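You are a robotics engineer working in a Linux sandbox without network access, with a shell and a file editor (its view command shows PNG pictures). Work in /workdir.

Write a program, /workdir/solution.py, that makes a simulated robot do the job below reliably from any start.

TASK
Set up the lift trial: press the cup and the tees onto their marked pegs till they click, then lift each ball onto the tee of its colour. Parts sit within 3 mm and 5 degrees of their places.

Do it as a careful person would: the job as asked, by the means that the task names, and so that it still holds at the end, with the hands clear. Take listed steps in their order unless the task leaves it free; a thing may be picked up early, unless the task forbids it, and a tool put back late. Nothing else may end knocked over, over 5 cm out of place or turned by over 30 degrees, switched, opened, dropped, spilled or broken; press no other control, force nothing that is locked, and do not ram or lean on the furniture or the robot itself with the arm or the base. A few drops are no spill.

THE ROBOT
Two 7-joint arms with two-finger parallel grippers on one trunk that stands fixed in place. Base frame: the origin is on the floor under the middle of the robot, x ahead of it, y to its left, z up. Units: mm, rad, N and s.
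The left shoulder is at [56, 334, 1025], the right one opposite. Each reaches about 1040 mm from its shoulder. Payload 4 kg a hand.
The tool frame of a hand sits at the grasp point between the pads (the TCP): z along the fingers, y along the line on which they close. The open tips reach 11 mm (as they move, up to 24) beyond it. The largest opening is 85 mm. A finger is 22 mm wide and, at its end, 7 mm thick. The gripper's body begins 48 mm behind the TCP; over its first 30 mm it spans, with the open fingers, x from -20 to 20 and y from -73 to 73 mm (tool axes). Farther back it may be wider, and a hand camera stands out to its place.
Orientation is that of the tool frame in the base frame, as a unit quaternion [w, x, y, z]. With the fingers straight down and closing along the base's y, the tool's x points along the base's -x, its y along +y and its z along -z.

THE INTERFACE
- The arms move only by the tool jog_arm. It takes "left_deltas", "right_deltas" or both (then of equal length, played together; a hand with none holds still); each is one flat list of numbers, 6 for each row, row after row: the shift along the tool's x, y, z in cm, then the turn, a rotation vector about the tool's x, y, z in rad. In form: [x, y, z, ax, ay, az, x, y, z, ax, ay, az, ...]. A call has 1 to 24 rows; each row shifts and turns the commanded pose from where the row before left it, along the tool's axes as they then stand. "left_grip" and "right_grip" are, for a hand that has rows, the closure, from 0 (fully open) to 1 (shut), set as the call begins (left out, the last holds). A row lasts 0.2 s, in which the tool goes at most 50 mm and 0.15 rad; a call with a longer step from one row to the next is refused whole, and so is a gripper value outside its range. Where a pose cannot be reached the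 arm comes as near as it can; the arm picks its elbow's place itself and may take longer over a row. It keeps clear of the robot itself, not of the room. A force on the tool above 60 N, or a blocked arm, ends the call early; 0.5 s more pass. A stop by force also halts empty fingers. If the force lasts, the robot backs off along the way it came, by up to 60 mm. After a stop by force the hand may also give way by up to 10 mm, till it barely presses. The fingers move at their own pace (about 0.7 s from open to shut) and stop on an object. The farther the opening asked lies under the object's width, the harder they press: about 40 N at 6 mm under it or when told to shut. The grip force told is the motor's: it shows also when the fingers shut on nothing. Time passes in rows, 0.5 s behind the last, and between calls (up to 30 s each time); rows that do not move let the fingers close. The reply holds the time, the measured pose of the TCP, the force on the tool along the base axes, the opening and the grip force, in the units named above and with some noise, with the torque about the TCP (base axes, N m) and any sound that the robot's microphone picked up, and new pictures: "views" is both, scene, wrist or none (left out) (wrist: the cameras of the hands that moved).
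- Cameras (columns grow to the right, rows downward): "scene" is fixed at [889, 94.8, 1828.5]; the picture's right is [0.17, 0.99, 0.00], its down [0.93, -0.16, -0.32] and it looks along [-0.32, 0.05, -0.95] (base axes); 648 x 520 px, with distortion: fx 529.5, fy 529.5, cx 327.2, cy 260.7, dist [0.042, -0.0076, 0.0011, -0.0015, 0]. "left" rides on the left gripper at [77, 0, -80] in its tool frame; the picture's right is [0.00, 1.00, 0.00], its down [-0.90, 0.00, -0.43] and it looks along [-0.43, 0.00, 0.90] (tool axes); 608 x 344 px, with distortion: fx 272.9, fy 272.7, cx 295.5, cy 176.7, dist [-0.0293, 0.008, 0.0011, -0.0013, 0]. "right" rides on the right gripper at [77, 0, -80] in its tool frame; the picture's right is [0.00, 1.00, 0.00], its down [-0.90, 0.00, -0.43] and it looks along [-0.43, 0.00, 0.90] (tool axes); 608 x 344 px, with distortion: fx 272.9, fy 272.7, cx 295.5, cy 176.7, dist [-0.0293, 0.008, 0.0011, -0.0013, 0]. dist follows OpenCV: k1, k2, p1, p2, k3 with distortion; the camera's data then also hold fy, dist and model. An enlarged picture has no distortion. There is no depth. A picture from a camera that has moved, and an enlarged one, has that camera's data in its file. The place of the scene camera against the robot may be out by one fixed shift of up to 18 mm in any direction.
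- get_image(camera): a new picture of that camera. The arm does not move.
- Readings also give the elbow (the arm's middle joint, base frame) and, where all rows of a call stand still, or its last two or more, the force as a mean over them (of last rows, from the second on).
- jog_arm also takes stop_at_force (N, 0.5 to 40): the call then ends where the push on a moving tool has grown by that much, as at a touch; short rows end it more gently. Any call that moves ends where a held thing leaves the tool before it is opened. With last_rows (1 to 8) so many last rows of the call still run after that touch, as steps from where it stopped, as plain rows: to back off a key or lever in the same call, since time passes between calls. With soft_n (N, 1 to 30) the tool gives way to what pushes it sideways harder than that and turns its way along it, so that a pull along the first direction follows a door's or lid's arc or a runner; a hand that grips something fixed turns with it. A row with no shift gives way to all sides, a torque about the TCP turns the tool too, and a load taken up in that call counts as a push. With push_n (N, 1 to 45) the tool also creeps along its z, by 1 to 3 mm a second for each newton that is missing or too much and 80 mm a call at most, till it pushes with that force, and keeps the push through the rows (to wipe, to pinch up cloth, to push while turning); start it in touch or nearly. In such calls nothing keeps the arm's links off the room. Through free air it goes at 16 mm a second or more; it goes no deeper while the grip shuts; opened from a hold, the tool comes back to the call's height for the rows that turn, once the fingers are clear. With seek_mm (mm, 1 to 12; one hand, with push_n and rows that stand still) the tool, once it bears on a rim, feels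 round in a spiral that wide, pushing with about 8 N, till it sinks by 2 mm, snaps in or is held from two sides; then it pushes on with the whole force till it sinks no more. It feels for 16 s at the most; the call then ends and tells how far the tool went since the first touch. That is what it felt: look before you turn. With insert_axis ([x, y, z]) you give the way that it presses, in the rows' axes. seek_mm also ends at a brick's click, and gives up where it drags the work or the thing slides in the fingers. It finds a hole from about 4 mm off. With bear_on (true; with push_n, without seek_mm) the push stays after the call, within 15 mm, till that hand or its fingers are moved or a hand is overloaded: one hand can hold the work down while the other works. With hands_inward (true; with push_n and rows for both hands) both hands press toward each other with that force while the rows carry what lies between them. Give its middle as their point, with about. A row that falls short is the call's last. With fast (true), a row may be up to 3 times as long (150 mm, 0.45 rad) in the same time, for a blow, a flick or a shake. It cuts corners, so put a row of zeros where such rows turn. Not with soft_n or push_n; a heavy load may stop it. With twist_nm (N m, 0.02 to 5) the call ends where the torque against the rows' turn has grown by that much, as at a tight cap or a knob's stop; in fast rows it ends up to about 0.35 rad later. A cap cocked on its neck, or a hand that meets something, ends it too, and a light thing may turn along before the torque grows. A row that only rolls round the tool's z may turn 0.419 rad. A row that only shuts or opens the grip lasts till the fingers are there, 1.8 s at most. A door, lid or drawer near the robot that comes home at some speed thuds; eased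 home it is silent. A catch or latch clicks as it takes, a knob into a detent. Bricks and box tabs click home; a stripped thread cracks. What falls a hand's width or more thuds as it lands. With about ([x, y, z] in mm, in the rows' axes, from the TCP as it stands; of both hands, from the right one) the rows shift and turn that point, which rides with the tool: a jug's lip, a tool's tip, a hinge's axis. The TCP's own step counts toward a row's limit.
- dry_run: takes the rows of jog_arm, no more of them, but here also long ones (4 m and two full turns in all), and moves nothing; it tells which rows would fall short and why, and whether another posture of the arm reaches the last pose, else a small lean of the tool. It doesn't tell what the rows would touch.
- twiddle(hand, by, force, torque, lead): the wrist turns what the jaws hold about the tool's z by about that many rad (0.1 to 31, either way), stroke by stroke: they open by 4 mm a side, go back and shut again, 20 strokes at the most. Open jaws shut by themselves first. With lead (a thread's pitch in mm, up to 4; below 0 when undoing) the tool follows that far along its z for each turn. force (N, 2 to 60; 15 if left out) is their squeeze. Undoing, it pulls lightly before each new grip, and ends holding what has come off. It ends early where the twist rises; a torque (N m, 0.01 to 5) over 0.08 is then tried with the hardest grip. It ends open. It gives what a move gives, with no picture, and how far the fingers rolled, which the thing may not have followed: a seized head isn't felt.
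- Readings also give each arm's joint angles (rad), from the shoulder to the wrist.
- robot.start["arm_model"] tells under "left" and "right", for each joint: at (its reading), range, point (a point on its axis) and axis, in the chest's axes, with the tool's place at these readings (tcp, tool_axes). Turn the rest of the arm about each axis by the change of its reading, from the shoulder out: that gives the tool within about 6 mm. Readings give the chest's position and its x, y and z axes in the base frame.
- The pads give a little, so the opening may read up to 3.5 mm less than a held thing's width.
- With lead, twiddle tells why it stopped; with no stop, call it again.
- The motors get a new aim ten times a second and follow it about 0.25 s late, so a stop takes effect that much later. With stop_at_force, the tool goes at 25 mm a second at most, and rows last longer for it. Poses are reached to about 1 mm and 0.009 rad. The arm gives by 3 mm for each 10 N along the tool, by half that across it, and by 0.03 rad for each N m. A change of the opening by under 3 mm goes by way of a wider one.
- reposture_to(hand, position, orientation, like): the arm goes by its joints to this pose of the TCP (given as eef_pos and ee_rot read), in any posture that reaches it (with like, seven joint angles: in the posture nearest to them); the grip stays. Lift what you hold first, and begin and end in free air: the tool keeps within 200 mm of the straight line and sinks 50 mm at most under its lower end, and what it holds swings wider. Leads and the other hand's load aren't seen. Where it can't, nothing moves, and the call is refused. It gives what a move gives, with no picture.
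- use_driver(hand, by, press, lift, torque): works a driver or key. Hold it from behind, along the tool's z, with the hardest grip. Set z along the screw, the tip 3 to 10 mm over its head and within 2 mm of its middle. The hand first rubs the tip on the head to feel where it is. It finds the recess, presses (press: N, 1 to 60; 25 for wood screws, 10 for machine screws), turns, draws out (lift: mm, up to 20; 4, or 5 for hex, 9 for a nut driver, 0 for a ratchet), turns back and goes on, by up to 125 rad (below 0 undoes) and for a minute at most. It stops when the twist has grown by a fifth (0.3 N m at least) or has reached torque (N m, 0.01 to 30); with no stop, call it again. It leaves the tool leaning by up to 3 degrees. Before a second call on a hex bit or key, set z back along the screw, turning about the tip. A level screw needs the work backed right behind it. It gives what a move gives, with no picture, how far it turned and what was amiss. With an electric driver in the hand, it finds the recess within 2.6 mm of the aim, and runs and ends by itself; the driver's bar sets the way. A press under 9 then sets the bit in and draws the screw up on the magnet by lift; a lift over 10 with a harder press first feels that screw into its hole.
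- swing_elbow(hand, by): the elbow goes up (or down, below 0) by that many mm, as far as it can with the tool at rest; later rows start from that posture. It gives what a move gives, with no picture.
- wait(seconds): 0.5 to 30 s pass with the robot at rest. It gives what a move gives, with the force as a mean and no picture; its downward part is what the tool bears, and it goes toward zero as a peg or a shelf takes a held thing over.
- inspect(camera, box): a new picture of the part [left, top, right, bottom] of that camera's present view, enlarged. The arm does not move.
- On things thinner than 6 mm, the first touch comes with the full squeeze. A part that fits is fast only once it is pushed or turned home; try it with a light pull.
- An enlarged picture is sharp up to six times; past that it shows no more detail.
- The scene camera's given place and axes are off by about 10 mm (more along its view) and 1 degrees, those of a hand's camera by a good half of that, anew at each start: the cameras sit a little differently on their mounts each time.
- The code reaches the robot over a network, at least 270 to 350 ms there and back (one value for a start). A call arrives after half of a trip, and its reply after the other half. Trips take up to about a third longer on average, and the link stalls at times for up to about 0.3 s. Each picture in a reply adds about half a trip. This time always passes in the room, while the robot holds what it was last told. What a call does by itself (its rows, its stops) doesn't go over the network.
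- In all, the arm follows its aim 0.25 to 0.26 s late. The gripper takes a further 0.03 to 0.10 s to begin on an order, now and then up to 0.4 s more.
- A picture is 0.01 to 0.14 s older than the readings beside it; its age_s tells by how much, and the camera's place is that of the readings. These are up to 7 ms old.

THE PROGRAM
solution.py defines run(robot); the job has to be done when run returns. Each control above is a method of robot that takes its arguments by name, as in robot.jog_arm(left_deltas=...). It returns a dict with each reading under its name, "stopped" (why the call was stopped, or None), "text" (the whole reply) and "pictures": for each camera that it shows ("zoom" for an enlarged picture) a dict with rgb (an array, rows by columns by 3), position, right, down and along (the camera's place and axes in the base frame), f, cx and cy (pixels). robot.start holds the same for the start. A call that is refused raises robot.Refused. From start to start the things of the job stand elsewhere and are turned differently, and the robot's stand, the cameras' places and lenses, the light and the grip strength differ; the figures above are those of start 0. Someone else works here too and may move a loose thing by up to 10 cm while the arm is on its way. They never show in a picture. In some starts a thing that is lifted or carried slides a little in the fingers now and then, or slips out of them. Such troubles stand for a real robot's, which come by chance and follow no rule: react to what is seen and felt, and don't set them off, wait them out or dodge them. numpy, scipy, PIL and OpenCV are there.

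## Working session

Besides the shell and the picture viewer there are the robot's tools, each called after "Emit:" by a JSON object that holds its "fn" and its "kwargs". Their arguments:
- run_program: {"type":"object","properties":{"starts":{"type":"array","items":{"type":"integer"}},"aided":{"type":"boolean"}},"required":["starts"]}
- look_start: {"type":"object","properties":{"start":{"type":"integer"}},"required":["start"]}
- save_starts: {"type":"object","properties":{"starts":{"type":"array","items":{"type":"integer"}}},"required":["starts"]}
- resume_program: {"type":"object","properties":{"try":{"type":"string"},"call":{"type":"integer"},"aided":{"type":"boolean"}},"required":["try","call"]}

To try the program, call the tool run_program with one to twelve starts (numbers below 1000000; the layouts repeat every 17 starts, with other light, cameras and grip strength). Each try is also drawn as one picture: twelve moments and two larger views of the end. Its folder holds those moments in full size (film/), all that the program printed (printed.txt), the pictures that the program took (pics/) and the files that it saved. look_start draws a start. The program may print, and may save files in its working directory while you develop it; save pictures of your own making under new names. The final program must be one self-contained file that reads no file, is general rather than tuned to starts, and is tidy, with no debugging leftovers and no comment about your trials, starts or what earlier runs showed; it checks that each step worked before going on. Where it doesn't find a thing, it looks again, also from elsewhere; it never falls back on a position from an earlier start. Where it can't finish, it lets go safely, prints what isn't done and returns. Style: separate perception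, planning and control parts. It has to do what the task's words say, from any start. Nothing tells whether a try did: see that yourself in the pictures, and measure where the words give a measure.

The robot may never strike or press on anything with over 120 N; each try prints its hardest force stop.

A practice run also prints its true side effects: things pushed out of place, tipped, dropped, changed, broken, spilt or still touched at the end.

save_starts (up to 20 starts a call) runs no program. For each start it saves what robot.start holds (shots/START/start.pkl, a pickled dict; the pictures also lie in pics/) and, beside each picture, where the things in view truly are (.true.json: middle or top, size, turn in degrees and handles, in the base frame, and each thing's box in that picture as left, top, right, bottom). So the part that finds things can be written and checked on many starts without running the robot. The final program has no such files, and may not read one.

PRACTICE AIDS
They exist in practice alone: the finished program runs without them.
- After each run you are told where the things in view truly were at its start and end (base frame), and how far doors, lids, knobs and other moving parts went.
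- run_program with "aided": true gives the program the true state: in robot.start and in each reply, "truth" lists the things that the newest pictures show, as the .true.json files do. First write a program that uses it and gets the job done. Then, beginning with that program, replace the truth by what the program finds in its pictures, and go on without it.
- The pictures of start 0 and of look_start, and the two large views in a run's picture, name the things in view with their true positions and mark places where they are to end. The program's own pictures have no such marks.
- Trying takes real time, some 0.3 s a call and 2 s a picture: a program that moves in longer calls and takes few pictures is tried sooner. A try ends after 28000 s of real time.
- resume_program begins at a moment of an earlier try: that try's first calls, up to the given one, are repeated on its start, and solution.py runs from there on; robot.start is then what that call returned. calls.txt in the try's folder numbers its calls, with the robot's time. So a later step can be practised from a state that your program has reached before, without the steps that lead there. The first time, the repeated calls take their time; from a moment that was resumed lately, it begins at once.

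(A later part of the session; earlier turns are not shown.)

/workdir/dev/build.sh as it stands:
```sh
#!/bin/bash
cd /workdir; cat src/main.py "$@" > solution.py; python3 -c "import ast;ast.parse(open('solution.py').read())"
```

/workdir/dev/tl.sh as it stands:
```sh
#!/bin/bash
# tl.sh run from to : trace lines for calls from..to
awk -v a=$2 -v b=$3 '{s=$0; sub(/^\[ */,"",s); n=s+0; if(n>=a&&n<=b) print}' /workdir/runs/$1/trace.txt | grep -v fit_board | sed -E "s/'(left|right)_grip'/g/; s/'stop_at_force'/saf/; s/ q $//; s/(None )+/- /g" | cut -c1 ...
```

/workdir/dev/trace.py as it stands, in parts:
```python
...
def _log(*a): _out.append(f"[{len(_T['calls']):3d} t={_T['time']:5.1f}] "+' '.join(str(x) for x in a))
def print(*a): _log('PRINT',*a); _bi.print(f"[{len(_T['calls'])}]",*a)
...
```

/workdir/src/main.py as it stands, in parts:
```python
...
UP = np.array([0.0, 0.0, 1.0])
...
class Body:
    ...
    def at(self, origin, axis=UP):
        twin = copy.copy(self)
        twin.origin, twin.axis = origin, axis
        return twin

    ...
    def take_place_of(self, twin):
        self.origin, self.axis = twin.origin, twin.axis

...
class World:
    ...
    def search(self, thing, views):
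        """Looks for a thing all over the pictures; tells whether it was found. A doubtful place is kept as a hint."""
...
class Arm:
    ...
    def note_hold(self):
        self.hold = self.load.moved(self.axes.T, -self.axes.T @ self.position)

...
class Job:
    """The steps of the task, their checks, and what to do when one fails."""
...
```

```bash
cd /workdir; dev/tl.sh 023_start173 34 75 260 | head -70
```

```text
[ 34 t= 74.3] ev5 update - 23.9s red ball:[-0.2, 1.1, -0.9] yellow ball:[0.2, 1.2, -0.1] green ball:[0.1, 1.1, -0.7] blue ball:[0.7, 1.8, -0.1] purple ball:[0.6, 0.5, -0.3] cup:[-0.7, -0.9, 0.1] red tee:[-0.0, 0.4, -0.4] yellow tee:[0.3, -0.0, 0.1] green tee:[
[ 34 t= 74.3] ev0 calibrate True 35.2s board:[3.6, 0.2, 0.4] axis [0.02, -1.0, 0.0] true tilt 0 table 730.1 match 0.96 1.00 scene [-4.1, -11.0, -1.5][-0.0017, 0.0018, -0.0083] left [-3.7, -1.1, 13.8][-0.0015, 0.0014, 0.0023] right [1.8, -0.9, 6.1][-0.0032, 0.0
[ 34 t= 74.3] ===== cup
[ 36 t=108.0] jog right 10 {g: 0.19} [619.1, -267.2, 838.1] gap 69.0 F [0.0, 0.3, 0.2] q [-0.0, 0.0, 0.0, -0.0]
[ 38 t=108.0] ev7 update - 3.3s cup:[2.1, -3.4, 14.1] axis [-0.05, 0.32, -0.95] true tilt 0 | board 0.96 | 0.88 0.94 0.89 0.90 0.96 0.67 0.96 0.95 0.90 0.94 0.87
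[ 38 t=108.0] ev8 refine True 0.1s cup:[-1.4, -0.3, 11.4] axis [-0.12, 0.46, -0.88] true tilt 0 match 0.99 moved [-1.2, -1.5, -4.8]
[ 38 t=108.0] PRINT Setback: the cup has moved.
[ 39 t=114.0] jog right 2 {} [619.1, -266.1, 889.4] gap 69.0 F [0.4, 0.0, -0.1]
[ 40 t=116.3] ===== cup
[ 42 t=119.0] jog right 2 {} [618.7, -267.1, 957.6] gap 69.0 F [0.2, 1.2, -0.1]
[ 43 t=123.5] jog right 18 {g: 0.19} [581.9, -189.4, 813.4] gap 69.0 F [0.2, -0.1, 0.1] q [-0.8, 0.2, 1.0, 1.6]
[ 45 t=123.5] ev9 update - 0.8s cup:[0.5, 0.0, 0.1] | board 0.88 | 0.88 0.94 0.90 0.90 0.95 0.89 0.96 0.95 0.88 0.88 0.97
[ 45 t=123.5] ev10 refine True 0.2s cup:[0.5, 0.0, 0.1] match 0.90 moved [-0.0, 0.0, 0.0]
[ 45 t=123.5] PRINT Setback: the cup has moved.
[ 46 t=127.0] jog right 2 {} [582.7, -187.7, 862.0] gap 69.0 F [0.3, 0.3, 0.7]
[ 47 t=129.3] ===== cup
[ 49 t=133.3] jog right 3 {} [581.9, -188.0, 959.1] gap 69.0 F [0.2, -0.4, 0.1]
[ 50 t=137.3] jog right 16 {g: 0.19} [583.3, -192.4, 838.1] gap 69.0 F [-0.2, -0.2, -0.1] q [0.0, -0.0, -0.0, 0.0]
[ 52 t=137.3] ev11 update - 0.4s  | board 0.99 | 0.88 0.95 0.90 0.90 0.95 0.87 0.97 0.91 0.95 0.84 0.96
[ 52 t=137.3] ev12 refine True 0.2s cup:[-0.2, 0.6, 0.1] match 0.99 moved [-0.7, 0.6, 0.0]
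[ 53 t=140.4] jog right 2 {} [581.6, -195.1, 837.8] gap 69.0 F [-0.7, 0.2, -0.5]
[ 54 t=143.4] jog right 2 {saf: 8} [580.8, -194.3, 788.5] gap 69.0 F [-0.4, 0.2, 0.3]
[ 55 t=143.4] ev13 update - 0.1s  | board - | - 0.98 - 0.97 0.92 0.98
[ 55 t=143.4] ev14 refine True 0.1s cup:[-0.4, 0.4, 0.1] match 0.99 moved [-0.2, -0.2, 0.0]
[ 56 t=146.1] jog right 1 {g: 1.0} [581.4, -194.2, 788.4] gap 55.0 F [0.4, -0.3, -0.1]
[ 58 t=150.9] jog right 13 {} [674.1, -199.5, 873.8] gap 55.0 F [-0.2, -0.3, -0.6] q [0.8, -0.3, 0.6, -0.8]
[ 60 t=150.9] ev15 refine_held True 0.1s cup:[0.7, 0.4, -0.9] axis [-0.01, -0.0, 1.0] true tilt 1 match 0.99 moved [0.1, -1.0, 0.6] axis [-0.008, -0.005, 1.0]
[ 60 t=150.9] ev16 update - 0.2s  | board 0.99 | 0.88 0.95 0.90 0.90 0.95 0.98 0.96 0.95 0.95 0.99 0.94
[ 61 t=154.5] jog right 5 {} [750.5, -144.6, 872.7] gap 55.0 F [-0.3, 0.0, -0.5]
[ 62 t=157.6] jog right 3 {saf: 8} [749.7, -143.5, 814.8] gap 55.0 F [0.0, -0.2, 0.0]
[ 63 t=158.9] jog right 2 {} [749.0, -144.5, 815.9] gap 55.0 F [-0.8, -0.4, -0.2]
[ 64 t=160.2] jog right 2 {} [750.4, -145.1, 815.0] gap 55.0 F [0.0, 0.4, -0.3]
[ 65 t=163.6] jog right 4 {'push_n': 25, 'seek_mm': 4} [749.9, -143.7, 799.8] gap 55.0 F [0.4, 0.9, 0.7] q  the right tool went since the first touch: [-0.5, 0.6, -0.8] heard: snap stopped in row 4 (right hand): it sank and bears again, or is held from two sid
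[ 66 t=164.9] jog right 1 {g: 0.19} [749.9, -143.8, 799.7] gap 69.6 F [-0.2, -0.6, 0.3]
[ 67 t=166.1] jog right 2 {} [749.8, -143.7, 849.8] gap 69.6 F [-0.8, -0.6, 0.5]
[ 67 t=166.1] ===== red tee
[ 69 t=170.2] jog right 3 {} [749.8, -143.3, 959.6] gap 69.6 F [0.0, -0.2, -0.9]
[ 70 t=173.0] jog right 10 {g: 0.52} [647.4, 23.7, 819.1] gap 41.1 F [0.9, 0.5, 1.3] q [0.6, -0.2, 0.6, -0.7]
[ 72 t=173.0] ev18 update - 0.3s  | board 0.95 | 0.88 0.94 0.91 0.90 0.95 - 0.94 0.86 0.95 0.92 0.97
[ 72 t=173.0] ev19 refine True 0.1s red tee:[0.2, 0.8, -0.3] match 0.98 moved [0.2, 0.4, 0.5]
[ 73 t=175.9] jog right 2 {} [645.3, 23.7, 820.0] gap 41.1 F [0.2, -0.2, 0.3]
[ 74 t=178.8] jog right 2 {saf: 8} [645.7, 24.8, 771.3] gap 41.1 F [-1.0, 0.2, -0.3]
[ 75 t=178.8] ev20 update - 0.1s  | board 0.96 | - 0.96 - 0.96 - None
[ 75 t=178.8] ev21 refine True 0.0s red tee:[0.0, 1.2, -0.4] match 0.98 moved [-0.2, 0.3, -0.0]
```

```bash
cd /workdir; cp /tmp/main_before5.py src/main.py; python3 /tmp/e5.py; cat > dev/slides.py <<'EOF'


# ---------------- development add-on: falsifies the believed hold as a late slide would ----------------
_S={'done':set(),'n':0}
_mfr=Job.measure_for_release
def _mfr2(j,arm):
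    _mfr(j,arm)
    if arm.load.name not in _S['done']:
        _S['done'].add(arm.load.name)
        if not _S['n']: _S['n']=1+int(np.sum(j.robot.start['pictures']['scene']['rgb'][::50,::50]))%5
        _S['n']+=1; d=(7,10,13,16,19)[_S['n']%5]
        _log('SLIDE',arm.load.name,d)
        arm.load.take_place_of(arm.load.at(arm.load.origin+d*UP,arm.load.axis)); arm.note_hold()
Job.measure_for_release=_mfr2
EOF
dev/build.sh dev/trace.py dev/slides.py; tail -5 solution.py
```

```text
        if not _S['n']: _S['n']=1+int(np.sum(j.robot.start['pictures']['scene']['rgb'][::50,::50]))%5
        _S['n']+=1; d=(7,10,13,16,19)[_S['n']%5]
        _log('SLIDE',arm.load.name,d)
        arm.load.take_place_of(arm.load.at(arm.load.origin+d*UP,arm.load.axis)); arm.note_hold()
Job.measure_for_release=_mfr2
```

Emit:
{"fn": "run_program", "kwargs": {"starts": [182,183,184,174], "aided": true}}

```text
start 182: the program ran to its end; ended at 525 s after 263 calls; force stops 0; side effects: none; picture: runs/029_start182/film.png
truly, at the start (base frame, mm): trial board middle [733.0, 14.0, 741.0], turned -88.0 degrees; practice ball middle [688.0, 307.0, 764.0], turned 172.0 degrees; practice ball middle [627.0, 285.0, 764.0], turned 172.0 degrees; practice ball middle [697.0, 366.0, 764.0], turned 172.0 degrees; practice ball middle [635.0, 345.0, 764.0], turned 172.0 degrees; practice ball middle [680.0, 248.0, 764.0], turned 172.0 degrees; red tee middle [642.0, 41.0, 748.0], turned -89.0 degrees; yellow tee middle [625.0, 123.0, 760.0], turned -101.0 degrees; green tee middle [635.0, -111.0, 773.0], turned -111.0 degrees; blue tee middle [754.0, -259.0, 785.0], turned -102.0 degrees; purple tee middle [660.0, -341.0, 798.0], turned -72.0 degrees; catch cup middle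 [618.0, -227.0, 763.0], turned -68.0 degrees; ball rest middle [660.0, 311.0, 738.0], turned -98.0 degrees
truly, at the end (base frame, mm): trial board middle [733.0, 14.0, 741.0], turned -88.0 degrees; practice ball middle [688.0, 307.0, 764.0], turned 172.0 degrees; practice ball middle [627.0, 285.0, 764.0], turned 172.0 degrees; practice ball middle [697.0, 366.0, 764.0], turned 172.0 degrees; practice ball middle [635.0, 345.0, 764.0], turned 172.0 degrees; practice ball middle [680.0, 248.0, 764.0], turned 172.0 degrees; red tee middle [642.0, 42.0, 748.0], turned -89.0 degrees; yellow tee middle [734.0, 107.0, 771.0], turned -99.0 degrees; green tee middle [736.0, 49.0, 784.0], turned 112.0 degrees; blue tee middle [738.0, -9.0, 796.0], turned -82.0 degrees; purple tee middle [741.0, -67.0, 809.0], turned -51.0 degrees; catch cup middle [654.0, 2.0, 758.0], turned -72.0 degrees; ball rest middle [660.0, 311.0, 738.0], turned -98.0 degrees
truly, parts that move: space bar slides from 0 (shut) to 1 (open) mm: -0 at the start, -0 to -0 on the way, -0 at the end; laptop power button slides from 0 (shut) to 1 (open) mm: -0 at the start, -0 to -0 on the way, -0 at the end
[50] Setback: the cup does not sit in the fingers as it should.
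[52] Setback: the right hand fell short.
[76] The cup is left for later: there is no way to take it.
[84] The red tee is left for later: there is no way to take it.
[221] The cup is left for later: there is no way to take it.
[229] The red tee is left for later: there is no way to take it.
[246] The cup is left for later: there is no way to take it.
[254] The red tee is left for later: there is no way to take it.
[263] Not in place: red ball, yellow ball, green ball, blue ball, purple ball, cup, red tee.

start 183: the program ran to its end; ended at 610 s after 337 calls; force stops 0; side effects: none; picture: runs/029_start183/film.png
truly, at the start (base frame, mm): trial board middle [741.0, -2.0, 741.0], turned -88.0 degrees; practice ball middle [743.0, 305.0, 764.0], turned 177.0 degrees; practice ball middle [683.0, 278.0, 764.0], turned 177.0 degrees; practice ball middle [746.0, 364.0, 764.0], turned 177.0 degrees; practice ball middle [686.0, 338.0, 764.0], turned 177.0 degrees; practice ball middle [740.0, 245.0, 764.0], turned 177.0 degrees; red tee middle [631.0, -16.0, 748.0], turned -84.0 degrees; yellow tee middle [602.0, 60.0, 760.0], turned -103.0 degrees; green tee middle [637.0, -82.0, 773.0], turned -78.0 degrees; blue tee middle [739.0, -249.0, 785.0], turned -93.0 degrees; purple tee middle [652.0, -275.0, 798.0], turned -91.0 degrees; catch cup middle [630.0, -157.0, 763.0], turned -73.0 degrees; ball rest middle [714.0, 306.0, 738.0], turned -93.0 degrees
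truly, at the end (base frame, mm): trial board middle [739.0, -2.0, 741.0], turned -88.0 degrees; practice ball middle [737.0, 148.0, 793.0], turned -167.0 degrees; practice ball middle [739.0, 90.0, 818.0], turned -148.0 degrees; practice ball middle [741.0, 32.0, 843.0], turned 132.0 degrees; practice ball middle [744.0, -26.0, 868.0], turned 129.0 degrees; practice ball middle [746.0, -84.0, 893.0], turned 143.0 degrees; red tee middle [737.0, 148.0, 759.0], turned -16.0 degrees; yellow tee middle [739.0, 90.0, 771.0], turned -107.0 degrees; green tee middle [741.0, 32.0, 784.0], turned -73.0 degrees; blue tee middle [744.0, -26.0, 796.0], turned -76.0 degrees; purple tee middle [746.0, -84.0, 809.0], turned -80.0 degrees; catch cup middle [749.0, -152.0, 774.0], turned -95.0 degrees; ball rest middle [714.0, 307.0, 738.0], turned -93.0 degrees
truly, parts that move: space bar slides from 0 (shut) to 1 (open) mm: -0 at the start, -0 to -0 on the way, -0 at the end; laptop power button slides from 0 (shut) to 1 (open) mm: -0 at the start, -0 to -0 on the way, -0 at the end
[55] The cup did not click.
[56] Setback: the right hand was stopped: stopped in row 1 (right hand): the force on the tool changed by as much as was asked; the commanded pose now lies on the row's line, as far along as the tool got.
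[337] The lift trial is set up.

start 184: the program ran to its end; ended at 559 s after 292 calls; force stops 0; side effects: none; picture: runs/029_start184/film.png
truly, at the start (base frame, mm): trial board middle [741.0, -1.0, 741.0], turned -92.0 degrees; practice ball middle [734.0, 335.0, 764.0], turned -158.0 degrees; practice ball middle [691.0, 285.0, 764.0], turned -158.0 degrees; practice ball middle [712.0, 390.0, 764.0], turned -158.0 degrees; practice ball middle [669.0, 341.0, 764.0], turned -158.0 degrees; practice ball middle [756.0, 279.0, 764.0], turned -158.0 degrees; red tee middle [650.0, 35.0, 748.0], turned -89.0 degrees; yellow tee middle [581.0, 51.0, 760.0], turned -55.0 degrees; green tee middle [614.0, -56.0, 773.0], turned -124.0 degrees; blue tee middle [619.0, -143.0, 785.0], turned -78.0 degrees; purple tee middle [609.0, -312.0, 798.0], turned -106.0 degrees; catch cup middle [605.0, -233.0, 763.0], turned -91.0 degrees; ball rest middle [707.0, 324.0, 738.0], turned -68.0 degrees; usb stick middle [886.0, 275.0, 734.0], turned -110.0 degrees; table tennis ball middle [885.0, 420.0, 754.0], turned 179.0 degrees; table tennis ball middle [870.0, 485.0, 754.0], turned -15.0 degrees
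truly, at the end (base frame, mm): trial board middle [741.0, -1.0, 741.0], turned -92.0 degrees; practice ball middle [749.0, 149.0, 793.0], turned -163.0 degrees; practice ball middle [747.0, 91.0, 818.0], turned -154.0 degrees; practice ball middle [746.0, 33.0, 843.0], turned 125.0 degrees; practice ball middle [744.0, -25.0, 868.0], turned 153.0 degrees; practice ball middle [742.0, -83.0, 893.0], turned 165.0 degrees; red tee middle [749.0, 149.0, 759.0], turned -77.0 degrees; yellow tee middle [747.0, 91.0, 771.0], turned -46.0 degrees; green tee middle [746.0, 33.0, 784.0], turned -111.0 degrees; blue tee middle [744.0, -25.0, 796.0], turned -63.0 degrees; purple tee middle [742.0, -83.0, 809.0], turned -88.0 degrees; catch cup middle [740.0, -151.0, 774.0], turned -27.0 degrees; ball rest middle [707.0, 324.0, 738.0], turned -68.0 degrees
truly, parts that move: space bar slides from 0 (shut) to 1 (open) mm: -0 at the start, -0 to -0 on the way, -0 at the end; laptop power button slides from 0 (shut) to 1 (open) mm: -0 at the start, -0 to -0 on the way, -0 at the end
[292] The lift trial is set up.

start 174: the program ran to its end; ended at 581 s after 310 calls; force stops 0; side effects: none; picture: runs/029_start174/film.png
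truly, at the start (base frame, mm): trial board middle [728.0, 1.0, 741.0], turned -91.0 degrees; practice ball middle [751.0, 363.0, 764.0], turned -162.0 degrees; practice ball middle [705.0, 317.0, 764.0], turned -162.0 degrees; practice ball middle [732.0, 420.0, 764.0], turned -162.0 degrees; practice ball middle [687.0, 374.0, 764.0], turned -162.0 degrees; practice ball middle [770.0, 306.0, 764.0], turned -162.0 degrees; red tee middle [645.0, -19.0, 748.0], turned -87.0 degrees; yellow tee middle [636.0, 70.0, 760.0], turned -90.0 degrees; green tee middle [581.0, 2.0, 773.0], turned -114.0 degrees; blue tee middle [626.0, -135.0, 785.0], turned -78.0 degrees; purple tee middle [691.0, -308.0, 798.0], turned -78.0 degrees; catch cup middle [601.0, -210.0, 763.0], turned -78.0 degrees; ball rest middle [724.0, 354.0, 738.0], turned -72.0 degrees
truly, at the end (base frame, mm): trial board middle [727.0, 1.0, 741.0], turned -92.0 degrees; practice ball middle [735.0, 151.0, 793.0], turned -162.0 degrees; practice ball middle [734.0, 93.0, 818.0], turned -160.0 degrees; practice ball middle [732.0, 35.0, 843.0], turned 126.0 degrees; practice ball middle [731.0, -23.0, 868.0], turned 146.0 degrees; practice ball middle [729.0, -81.0, 893.0], turned 159.0 degrees; red tee middle [735.0, 151.0, 759.0], turned 136.0 degrees; yellow tee middle [734.0, 93.0, 771.0], turned -75.0 degrees; green tee middle [732.0, 35.0, 784.0], turned -106.0 degrees; blue tee middle [731.0, -23.0, 796.0], turned -66.0 degrees; purple tee middle [729.0, -81.0, 809.0], turned -56.0 degrees; catch cup middle [727.0, -149.0, 774.0], turned -65.0 degrees; ball rest middle [724.0, 354.0, 738.0], turned -72.0 degrees
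truly, parts that move: space bar slides from 0 (shut) to 1 (open) mm: -0 at the start, -0 to -0 on the way, -0 at the end
[72] Setback: the red tee does not sit in the fingers as it should.
[310] The lift trial is set up.
```

```bash
cd /workdir; dev/tl.sh 029_start182 41 86 250; echo; echo ------183; dev/tl.sh 029_start183 44 62 250; echo -----174;  dev/tl.sh 029_start174 64 84 250
```

```text
[ 41 t=110.4] jog right 2 {} [613.3, -228.3, 788.2] gap 69.2 F [0.3, -0.9, -1.0]
[ 42 t=110.4] ev9 update - 0.1s  | board - | - 0.92 - 0.37 0.86 0.44
[ 42 t=110.4] ev10 refine True 0.1s cup:[-2.5, -0.9, 0.3] match 0.95 moved [-0.4, 0.0, 0.0]
[ 43 t=112.8] jog right 1 {g: 1.0} [613.2, -228.2, 788.3] gap 55.0 F [0.1, -0.2, 0.4]
[ 45 t=115.7] jog right 8 {} [682.2, -208.2, 829.1] gap 55.0 F [0.1, -0.4, -1.3] q [-0.2, 0.2, 0.2, -0.1]
[ 47 t=115.7] ev11 refine_held True 0.1s cup:[-2.4, -0.7, -1.1] match 0.97 moved [-0.5, 0.2, 1.1] axis [-0.002, -0.002, 1.0]
[ 47 t=115.7] ev12 update - 0.2s  | board 0.87 | 0.91 0.93 0.93 0.93 0.97 0.97 0.98 0.94 0.62 0.79 None
[ 47 t=115.7] SLIDE cup 10
[ 48 t=119.0] jog right 5 {} [737.2, -137.5, 828.3] gap 55.0 F [0.7, 0.2, -0.4]
[ 49 t=120.4] jog right 2 {saf: 8} [737.8, -137.4, 828.2] gap 55.0 F [0.4, 0.2, 1.0] q  stopped in row 2 (right hand): the force on the tool changed by as much as was asked; the commanded pose now l
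[ 50 t=120.4] ev14 refine_held False 0.1s cup:[2.2, 1.1, 25.9] match - moved [0.0, 0.0, 0.0] axis [0.002, 0.002, 1.0]
[ 50 t=120.4] PRINT Setback: the cup does not sit in the fingers as it should.
[ 52 t=126.3] jog right 19 {} [624.2, -44.4, 813.1] gap 55.5 F [1.6, 0.0, 15.3] q [0.5, 0.1, 0.6, -1.2]
[ 52 t=126.3] PRINT Setback: the right hand fell short.
[ 53 t=127.7] jog right 20 {saf: 2.5} [624.5, -44.6, 813.0] gap 55.5 F [-0.4, 0.8, 1.7] q [0.5, 0.1, 0.6, -1.2] stopped in row 3 (right hand): the force on the tool changed by as much as was asked; the commanded pose now l
[ 54 t=128.9] jog right 1 {g: 0.19} [624.2, -44.8, 812.8] gap 69.6 F [0.3, 0.4, -0.1]
[ 55 t=130.1] jog right 2 {} [623.7, -45.1, 864.5] gap 69.6 F [-0.3, -0.3, -0.8]
[ 56 t=131.4] jog right 2 {} [625.3, -46.3, 913.2] gap 69.6 F [0.2, 0.5, -0.8]
[ 57 t=133.7] ===== cup
[ 58 t=134.9] jog right 2 {} [623.1, -45.4, 958.1] gap 69.6 F [-0.4, 0.5, -1.4]
[ 59 t=138.2] jog right 11 {g: 0.0} [498.3, -427.4, 1025.7] gap 85.4 F [0.2, 1.0, -1.0] q [0.0, -0.3, 0.6, 0.5]
[ 60 t=139.8] reposture_to right [498.4, -427.2, 1025.3] [-0.436, 0.059, -0.112, 2.016, -0.278, 0.579, 0.518]
[ 61 t=139.8] ev15 update - 2.5s green tee:[-0.0, -0.4, 3.9] axis [-0.44, 0.9, 0.06] true tilt 91 | board 0.89 | 0.92 0.92 0.93 0.93 0.97 ? 0.82 0.95 0.90 0.98 0.99
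[ 63 t=146.5] jog left 12 {g: 0.0} [631.2, 26.7, 958.1] gap 84.9 F [0.2, -0.7, 0.6] q [-0.4, 0.0, 0.8, 0.5]
[ 66 t=149.7] jog left 8 {g: 0.0} [568.0, 8.9, 958.4] gap 84.9 F [0.0, 0.1, 0.0] q [0.8, 0.1, 0.3, -0.7]
[ 68 t=149.7] ev16 update - 11.0s cup:[0.6, 0.2, 1.0] axis [0.95, 0.32, 0.04] true tilt 90 | board 0.70 | 0.92 0.72 0.89 0.78 0.88 0.84 0.81 0.87 0.85 0.88 0.97
[ 70 t=165.4] jog left 8 {g: 0.0} [635.3, 30.2, 956.2] gap 84.9 F [0.4, -0.1, 0.0] q [-0.4, -0.0, 0.8, 0.5]
[ 73 t=168.7] jog left 8 {g: 0.0} [566.0, 7.7, 961.2] gap 84.9 F [1.2, -0.1, -0.1] q [0.8, 0.1, 0.3, -0.7]
[ 74 t=168.7] ev17 update - 0.3s  | board 0.65 | 0.88 0.61 - 0.61 0.81 0.83 0.81 0.86 0.87 0.84 0.95
[ 75 t=172.7] jog left 12 {g: 0.0} [500.4, 428.9, 1025.9] gap 84.9 F [-0.3, 0.1, -0.1] q [0.7, -0.4, 0.6, 0.6]
[ 76 t=176.1] reposture_to left [499.8, 429.2, 1025.8] [-0.398, 0.059, -0.068, 2.018, -0.29, 0.576, 0.534]
[ 76 t=176.1] PRINT The cup is left for later: there is no way to take it.
[ 76 t=176.1] ===== red tee
[ 78 t=181.8] jog left 11 {g: 0.0} [619.2, 66.0, 958.2] gap 84.9 F [-0.9, 0.3, -0.2] q [-0.3, -0.1, 0.7, 0.6]
[ 81 t=185.1] jog left 8 {g: 0.0} [553.6, 41.4, 958.7] gap 84.9 F [0.2, 0.9, -0.1] q [0.9, 0.0, 0.3, -0.7]
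[ 82 t=185.1] ev18 update - 0.3s  | board 0.65 | 0.91 0.65 0.90 0.59 0.82 0.83 0.76 0.88 0.85 0.80 0.95
[ 83 t=189.1] jog left 11 {g: 0.0} [499.9, 430.7, 1027.7] gap 84.9 F [-0.1, 0.7, 0.4] q [0.8, -0.4, 0.6, 0.7]
[ 84 t=192.7] reposture_to left [499.6, 430.5, 1027.7] [-0.435, 0.059, -0.101, 2.009, -0.283, 0.586, 0.532]
[ 84 t=192.7] PRINT The red tee is left for later: there is no way to take it.
[ 84 t=192.7] ===== yellow tee
[ 86 t=200.1] jog left 13 {g: 0.52} [621.0, 121.8, 842.6] gap 40.6 F [0.0, -0.6, 0.0] q [-0.1, 0.2, 0.1, -0.2]

------183
[ 44 t=113.9] jog right 1 {g: 1.0} [626.7, -158.4, 788.9] gap 56.1 F [0.4, 0.3, 0.1]
[ 46 t=117.4] jog right 8 {} [656.5, -142.5, 845.1] gap 56.1 F [0.0, -0.2, 0.5] q [0.3, 0.1, 0.3, -0.6]
[ 48 t=117.4] ev11 refine_held True 0.1s cup:[0.3, -0.5, -0.8] match 1.00 moved [0.4, 0.7, 0.2] axis [-0.006, 0.0, 1.0]
[ 48 t=117.4] ev12 update - 0.2s  | board 0.98 | 0.92 0.95 0.94 0.95 0.92 0.99 0.97 0.95 0.97 0.98 0.92
[ 48 t=117.4] SLIDE cup 16
[ 49 t=120.7] jog right 5 {} [746.9, -150.7, 843.9] gap 56.1 F [0.0, 0.1, -0.6]
[ 50 t=123.3] jog right 3 {saf: 8} [748.5, -151.2, 801.1] gap 56.1 F [-1.7, 0.7, 0.3]
[ 51 t=124.5] jog right 2 {} [748.5, -151.0, 800.8] gap 56.1 F [-1.8, -0.5, 3.7]
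[ 52 t=125.7] jog right 2 {} [747.8, -150.9, 799.9] gap 56.1 F [-2.9, -1.6, 5.1]
[ 53 t=126.9] jog right 2 {} [747.8, -150.9, 799.9] gap 56.1 F [-4.0, 0.2, 6.4]
[ 54 t=128.1] jog right 2 {} [747.8, -150.9, 799.9] gap 56.1 F [-4.3, -1.5, 6.5]
[ 55 t=145.1] jog right 4 {'push_n': 14, 'seek_mm': 4} [745.7, -151.2, 798.6] gap 56.1 F [2.8, -5.2, 6.4] q  the right tool went since the first touch: [-2.0, -0.1, -1.4]
[ 55 t=145.1] PRINT The cup did not click.
[ 56 t=146.5] jog right 1 {saf: 8} [745.8, -151.3, 798.6] gap 56.1 F [0.7, -1.0, 0.7] q  stopped in row 1 (right hand): the force on the tool changed by as much as was asked; the commanded pose now l
[ 56 t=146.5] PRINT Setback: the right hand was stopped: stopped in row 1 (right hand): the force on the tool changed by as much as was asked; the commanded pose now lies on the row's line, as far along as the tool got.
[ 58 t=152.9] jog right 24 {} [743.7, -415.8, 890.6] gap 56.1 F [-0.5, -0.7, 0.3] q [-0.0, 0.0, 0.5, -0.0] heard: pop
[ 59 t=155.0] jog right 6 {} [743.8, -415.1, 789.6] gap 56.1 F [0.7, -0.8, 0.4] q [-0.0, 0.0, 0.2, -0.0]
[ 60 t=156.5] jog right 20 {saf: 2.5} [744.1, -414.3, 787.9] gap 56.1 F [-0.9, 0.5, 1.2] q [-0.0, 0.0, 0.2, -0.0] stopped in row 4 (right hand): the force on the tool changed by as much as was asked; the commanded pose now l
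[ 61 t=157.9] jog right 1 {g: 0.19} [743.9, -414.6, 787.8] gap 69.3 F [0.9, 0.1, -0.1]
[ 62 t=159.1] jog right 2 {} [744.0, -412.4, 837.6] gap 69.3 F [0.4, 0.2, 0.2]
-----174
[ 64 t=163.7] ev16 update - 0.1s  | board 0.88 | - 0.94 0.87 0.94 - None
[ 64 t=163.7] ev17 refine True 0.0s red tee:[-0.7, -0.2, -0.1] match 0.95 moved [-0.1, 0.2, 0.0]
[ 65 t=165.9] jog right 1 {g: 1.0} [646.4, -24.1, 770.8] gap 27.7 F [-0.3, 0.6, -0.1]
[ 67 t=170.8] jog right 15 {} [750.8, 67.9, 810.8] gap 27.7 F [0.3, -0.3, -0.6] q [-0.2, 0.2, 0.6, 0.0]
[ 69 t=170.8] ev18 refine_held True 0.1s red tee:[-0.6, -0.4, 1.9] match 0.98 moved [0.4, -0.4, -0.9] axis [0.026, 0.017, 1.0]
[ 69 t=170.8] ev19 update - 0.2s  | board 0.94 | 0.93 0.96 0.91 0.95 0.73 - 0.98 0.93 0.96 - 0.96
[ 69 t=170.8] SLIDE red tee 19
[ 70 t=174.3] jog right 4 {} [728.9, 146.2, 810.4] gap 27.7 F [0.2, 1.2, 0.7]
[ 71 t=176.9] jog right 2 {saf: 8} [730.0, 147.3, 781.4] gap 27.7 F [-0.8, 1.9, 1.0] q  heard: snap stopped in row 2 (right hand): the force on the tool changed by as much as was asked; the commanded pose now l
[ 72 t=176.9] ev21 refine_held False 0.1s red tee:[-0.4, 0.1, 19.7] match - moved [0.0, 0.0, 0.0] axis [0.004, -0.004, 1.0]
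[ 72 t=176.9] PRINT Setback: the red tee does not sit in the fingers as it should.
[ 74 t=181.8] jog right 13 {} [639.2, 152.1, 773.5] gap 27.7 F [0.3, 0.3, 0.4] q [0.5, 0.1, 1.0, -1.3] heard: pop
[ 75 t=183.2] jog right 20 {saf: 2.5} [640.4, 152.0, 771.0] gap 27.7 F [0.2, 0.0, 0.3] q [0.5, 0.1, 1.0, -1.3] stopped in row 3 (right hand): the force on the tool changed by as much as was asked; the commanded pose now l
[ 76 t=184.5] jog right 1 {g: 0.52} [640.3, 152.0, 771.0] gap 41.6 F [1.1, 0.7, 0.1]
[ 77 t=185.8] jog right 2 {} [640.0, 151.1, 821.6] gap 41.6 F [-0.5, 0.3, -0.2]
[ 78 t=187.1] jog right 2 {} [640.9, 151.8, 871.6] gap 41.6 F [-0.8, -0.6, -0.1]
[ 79 t=189.6] ===== red tee
[ 80 t=190.9] jog right 2 {} [641.2, 151.6, 959.0] gap 41.6 F [-0.3, -0.6, 0.2]
[ 81 t=195.4] jog right 16 {g: 0.0} [498.0, -429.0, 1025.5] gap 85.3 F [0.5, 0.3, -0.7] q [0.0, -0.3, 0.6, 0.5]
[ 82 t=196.9] reposture_to right [498.1, -429.0, 1025.5] [-0.473, 0.063, -0.145, 2.009, -0.272, 0.588, 0.518]
[ 83 t=196.9] ev22 update - 1.0s  | board 0.95 | 0.93 0.94 0.91 0.95 0.92 - ? 0.92 0.97 0.97 0.96
```

View /workdir/runs/029_start182/film.png

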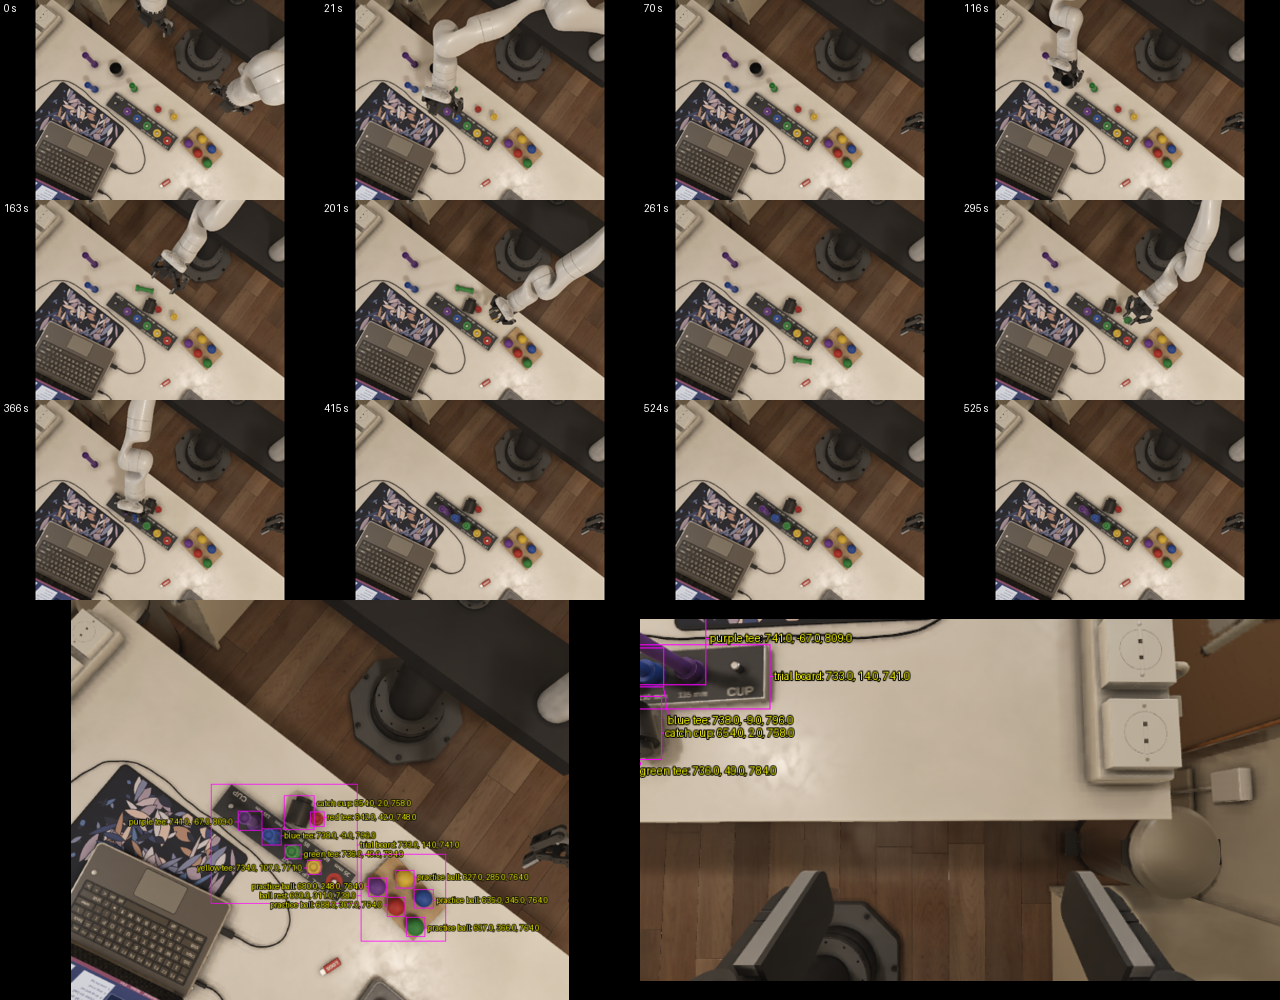

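```bash
cd /workdir; python3 - <<'EOF'
import pickle
T=pickle.load(open('/workdir/runs/029_start183/trace.pkl','rb'))
for i in range(48,58):
    n,k,r=T['calls'][i]
    print(i+1,n,r.get('heard'),r.get('right_eef_pos'),r.get('right_wrist_force'),r.get('right_mean force'),[t['centre'] for t in r.get('truth',[]) if t['name'] in('catch cup','trial board')])
EOF
for r in 183 184 174 182; do echo == $r; grep -A7 SLIDE runs/029_start$r/trace.txt | grep -v "fit_board\|update" | python3 -c "
import sys,re
out=''
for l in sys.stdin:
    l=l.strip()
    if 'SLIDE' in l: out+='\n'+l.split('SLIDE')[1]+': '
    elif 'jog' in l:
        o=re.search(r'\{(.*?)\}',l).group(1); z=re.search(r'\} \[.*?, .*?, (.*?)\]',l).group(1); F=re.search(r'F \[.*?, .*?, (.*?)\]',l).group(1)
        out+=('press' if 'push' in o else 'saf'+o.split(': ')[1] if 'stop' in o else 'open' if 'grip' in o else 'mv')+f'({z},{F}'+(',STOP' if 'stopped' in l and 'push' not in o else '')+(','+re.search(r'heard: (\w+)',l).group(1) if 'heard' in l else '')+') '
    elif 'refine_held' in l: out+='['+re.search(r'refine_held (\w+)',l).group(1)+re.search(r':(\[.*?\])',l).group(1)+'] '
print(out)
"; done
```

```text
49 jog_arm None [746.9, -150.7, 843.9] [0.0, 0.1, -0.6] None [[741.0, -2.0, 741.0], [751.0, -151.0, 818.0]]
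50 jog_arm None [748.5, -151.2, 801.1] [-1.7, 0.7, 0.3] None [[741.0, -2.0, 741.0], [752.0, -152.0, 775.0]]
51 jog_arm None [748.5, -151.0, 800.8] [-1.8, -0.5, 3.7] None [[741.0, -2.0, 741.0], [752.0, -151.0, 775.0]]
52 jog_arm None [747.8, -150.9, 799.9] [-2.9, -1.6, 5.1] None [[741.0, -2.0, 741.0], [752.0, -151.0, 774.0]]
53 jog_arm None [747.8, -150.9, 799.9] [-4.0, 0.2, 6.4] None [[741.0, -2.0, 741.0], [752.0, -151.0, 774.0]]
54 jog_arm None [747.8, -150.9, 799.9] [-4.3, -1.5, 6.5] None [[741.0, -2.0, 741.0], [752.0, -151.0, 774.0]]
55 jog_arm None [745.7, -151.2, 798.6] [2.8, -5.2, 6.4] [0.0, -0.11, 7.28] [[740.0, -2.0, 741.0], [750.0, -152.0, 774.0]]
56 jog_arm None [745.8, -151.3, 798.6] [0.7, -1.0, 0.7] None [[740.0, -2.0, 741.0], [750.0, -152.0, 774.0]]
57 dry_run None None None None [[740.0, -2.0, 741.0], [750.0, -152.0, 774.0]]
58 jog_arm pop [743.7, -415.8, 890.6] [-0.5, -0.7, 0.3] None [[740.0, -2.0, 741.0], [747.0, -416.0, 866.0]]
== 183

 cup 16: mv(843.9,-0.6) saf8(801.1,0.3) mv(800.8,3.7) mv(799.9,5.1) mv(799.9,6.4) mv(799.9,6.5) press(798.6,6.4) 
 red tee 19: mv(809.0,0.6) saf8(781.9,1.5,snap) mv(781.9,6.1) mv(781.9,10.3) mv(781.8,16.2) mv(781.6,19.6) press(781.0,7.7) 
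 yellow tee 7: mv(832.3,-0.8) saf8(810.7,-0.4) press(803.2,1.0,snap) saf3(803.2,-1.0,STOP) saf3(803.2,-1.0,STOP) open(803.4,0.6) mv(854.2,0.3) 
 green tee 10: mv(857.2,-0.3) saf8(832.1,-0.3) mv(835.0,-0.4) mv(832.6,0.0) mv(834.2,-0.3) mv(833.2,0.0) press(828.1,0.8,snap) 
 blue tee 13: mv(880.9,-0.2) saf8(855.4,0.4) press(852.6,-0.1,snap) saf3(852.6,-1.7,STOP) saf3(852.6,-1.9,STOP) open(852.9,0.2) mv(901.9,-0.1) 
 purple tee 16: mv(907.2,-0.1) saf8(879.0,0.4,snap) mv(879.0,2.6) mv(879.0,2.5) mv(879.0,4.7) mv(879.2,5.3) press(879.2,7.2) 
 red ball 19: mv(830.3,-0.7) saf8(800.5,0.7,STOP) [True[-0.7, 1.1, -0.7]] saf2.5(800.9,0.5,STOP) open(800.9,-0.1) mv(850.2,-1.4) 
 yellow ball 7: mv(852.7,-0.1) saf8(826.8,-0.4) mv(826.0,-0.4) mv(825.3,1.6) saf2.5(825.3,0.4,STOP) open(825.1,-0.7) mv(874.7,0.1) 
 green ball 10: mv(877.8,0.6) mv(878.7,0.3) saf8(849.7,3.7) mv(849.6,6.9) mv(849.6,9.7) mv(849.5,12.5) mv(849.4,15.9) 
 blue ball 13: mv(904.3,0.6) saf8(874.4,5.5) mv(874.3,12.6) mv(873.9,17.7) mv(870.9,19.7) mv(869.7,19.7) saf2.5(856.6,0.0,STOP) 
 purple ball 16: mv(930.1,0.1) saf8(899.9,1.5,STOP) [True[-0.6, 0.7, -0.2]] saf2.5(899.8,0.7,STOP) open(899.7,-0.3) mv(950.0,-0.9) 
== 184

 cup 7: mv(873.9,-0.6) saf8(808.0,1.8) mv(804.6,0.6) mv(804.6,0.0) mv(805.4,-1.7) press(798.7,1.4,snap) saf3(798.8,-0.6,STOP) 
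 red tee 10: mv(808.8,0.3) saf8(787.3,0.6) press(781.4,1.3,snap) saf3(781.4,-0.5,STOP) saf3(781.4,-0.5,STOP) open(781.6,-0.9) mv(830.6,0.3) 
 yellow tee 13: mv(830.3,-1.3) saf8(809.0,-0.3) mv(808.2,-0.5) mv(806.2,0.0) mv(807.8,-0.2) press(804.3,-0.6,snap) saf3(804.3,-2.4,STOP) 
 green tee 16: mv(855.1,0.5) saf8(827.7,-0.3,snap) mv(827.7,1.5) mv(827.6,0.6) mv(827.6,4.6) mv(827.6,2.9) press(827.5,0.8) 
 blue tee 19: mv(881.4,-0.4) saf8(853.1,3.2,snap) mv(853.1,6.4) mv(853.1,9.1) mv(853.1,11.1) mv(853.1,13.7) press(852.9,9.5) 
 purple tee 7: mv(906.8,-0.2) saf8(886.4,-0.8) press(878.5,0.8,snap) saf3(878.5,-0.5,STOP) saf3(878.5,-1.1,STOP) open(878.3,-0.2) mv(928.5,0.8) 
 red ball 10: mv(828.2,-1.3) saf8(800.2,3.8) mv(800.1,9.3) mv(799.9,12.2) mv(799.8,16.5) mv(799.7,22.2) saf2.5(799.7,3.7,STOP) 
 yellow ball 13: mv(854.2,0.1) saf8(826.9,0.3,STOP) [True[0.6, 0.9, -0.2]] saf2.5(827.0,0.1,STOP) open(826.9,0.0) mv(876.6,-0.1) 
 green ball 16: mv(879.0,-0.5) saf8(851.2,0.6,STOP) [True[0.2, 0.1, -0.3]] saf2.5(851.3,0.3,STOP) open(851.3,0.5) mv(901.2,-0.4) 
 blue ball 19: mv(904.4,0.3) saf8(874.9,0.8,STOP) [True[0.1, 0.7, -0.2]] saf2.5(875.0,0.0,STOP) open(874.9,0.5) mv(923.6,-0.2) 
 purple ball 7: mv(926.7,-0.2) saf8(901.4,0.2) mv(900.5,1.0) mv(899.6,2.2) saf2.5(899.6,0.7,STOP) open(899.3,-0.1) mv(950.7,0.1) 
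== 174

 cup 16: mv(859.9,-0.5) saf8(802.1,0.7) mv(801.0,2.0,snap) press(799.6,1.0) saf3(799.7,-0.3,STOP) saf3(799.7,-0.4,STOP) open(799.8,-0.7) 
 red tee 19: mv(810.4,0.7) saf8(781.4,1.0,STOP,snap) [False[-0.4, 0.1, 19.7]] mv(773.5,0.4,pop) saf2.5(771.0,0.3,STOP) open(771.0,0.1) 
 yellow tee 7: mv(831.9,0.0) mv(828.2,-0.1) saf8(810.7,-1.3) press(802.5,0.1,snap) saf3(802.5,-0.8,STOP) saf3(802.5,-1.0,STOP) open(801.4,-0.3) 
 green tee 10: mv(855.1,-0.1) saf8(833.5,-0.6) press(828.0,1.2,snap) saf3(828.0,0.5,STOP) saf3(828.0,-1.2,STOP) open(828.2,-0.1) mv(878.2,-1.0) 
 blue tee 13: mv(880.0,-0.2) saf8(856.1,-1.0) press(852.7,0.5,snap) saf3(852.7,-1.9,STOP) saf3(852.7,-1.4,STOP) open(853.0,0.3) mv(902.8,0.1) 
 purple tee 16: mv(906.6,-0.7) saf8(879.4,1.9) mv(878.6,0.7,snap) mv(878.6,3.9) mv(878.6,4.7) mv(878.7,6.4) press(879.0,8.2) 
 red ball 19: mv(828.9,0.8) saf8(801.3,1.4,STOP) [True[735.3, 149.6, 794.5]] saf2.5(801.5,0.6,STOP) open(801.6,0.1) mv(850.4,0.0) 
 yellow ball 7: mv(854.9,0.1) saf8(826.7,0.0) mv(826.2,2.1) mv(825.9,3.4) saf2.5(825.8,0.0,STOP) open(825.7,0.2) mv(875.0,0.5) 
 green ball 10: mv(876.1,-0.1) saf8(848.6,3.4) mv(848.5,9.4) mv(848.5,13.2) mv(848.4,18.5) mv(846.1,18.3) saf2.5(838.7,-0.1,STOP) 
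 blue ball 13: mv(901.9,-1.1) saf8(874.8,1.0,STOP) [True[-0.4, 0.3, -0.0]] saf2.5(874.8,0.6,STOP) open(874.9,0.3) mv(925.3,-0.4) 
 purple ball 16: mv(927.8,0.1) saf8(901.0,0.5,STOP) [True[-0.2, 0.5, 0.6]] saf2.5(901.2,1.3,STOP) open(901.1,-0.5) mv(952.3,-1.4) 
== 182

 cup 10: mv(828.3,-0.4) saf8(828.2,1.0,STOP) [False[2.2, 1.1, 25.9]] mv(813.1,15.3) saf2.5(813.0,1.7,STOP) 
 yellow tee 13: mv(831.5,-0.2) saf8(805.3,0.0) mv(805.1,-0.7) press(803.7,0.4,snap) saf3(803.7,-1.2,STOP) saf3(803.7,-0.9,STOP) open(803.9,0.0) 
 green tee 16: mv(860.8,-0.2) saf8(833.4,2.9) mv(832.6,4.1,snap) mv(832.6,6.0) mv(832.5,6.2) mv(832.5,6.9) press(832.0,1.6) 
 blue tee 19: mv(880.2,0.3) saf8(854.1,2.1) mv(853.3,5.2,snap) mv(853.3,8.9) mv(853.3,11.0) mv(853.2,14.1) press(853.1,1.6) 
 purple tee 7: mv(908.4,-0.7) mv(906.8,0.4) saf8(888.1,0.4) press(878.8,0.4,snap) open(878.6,0.3) mv(928.2,0.3) mv(958.3,-0.1) 
```

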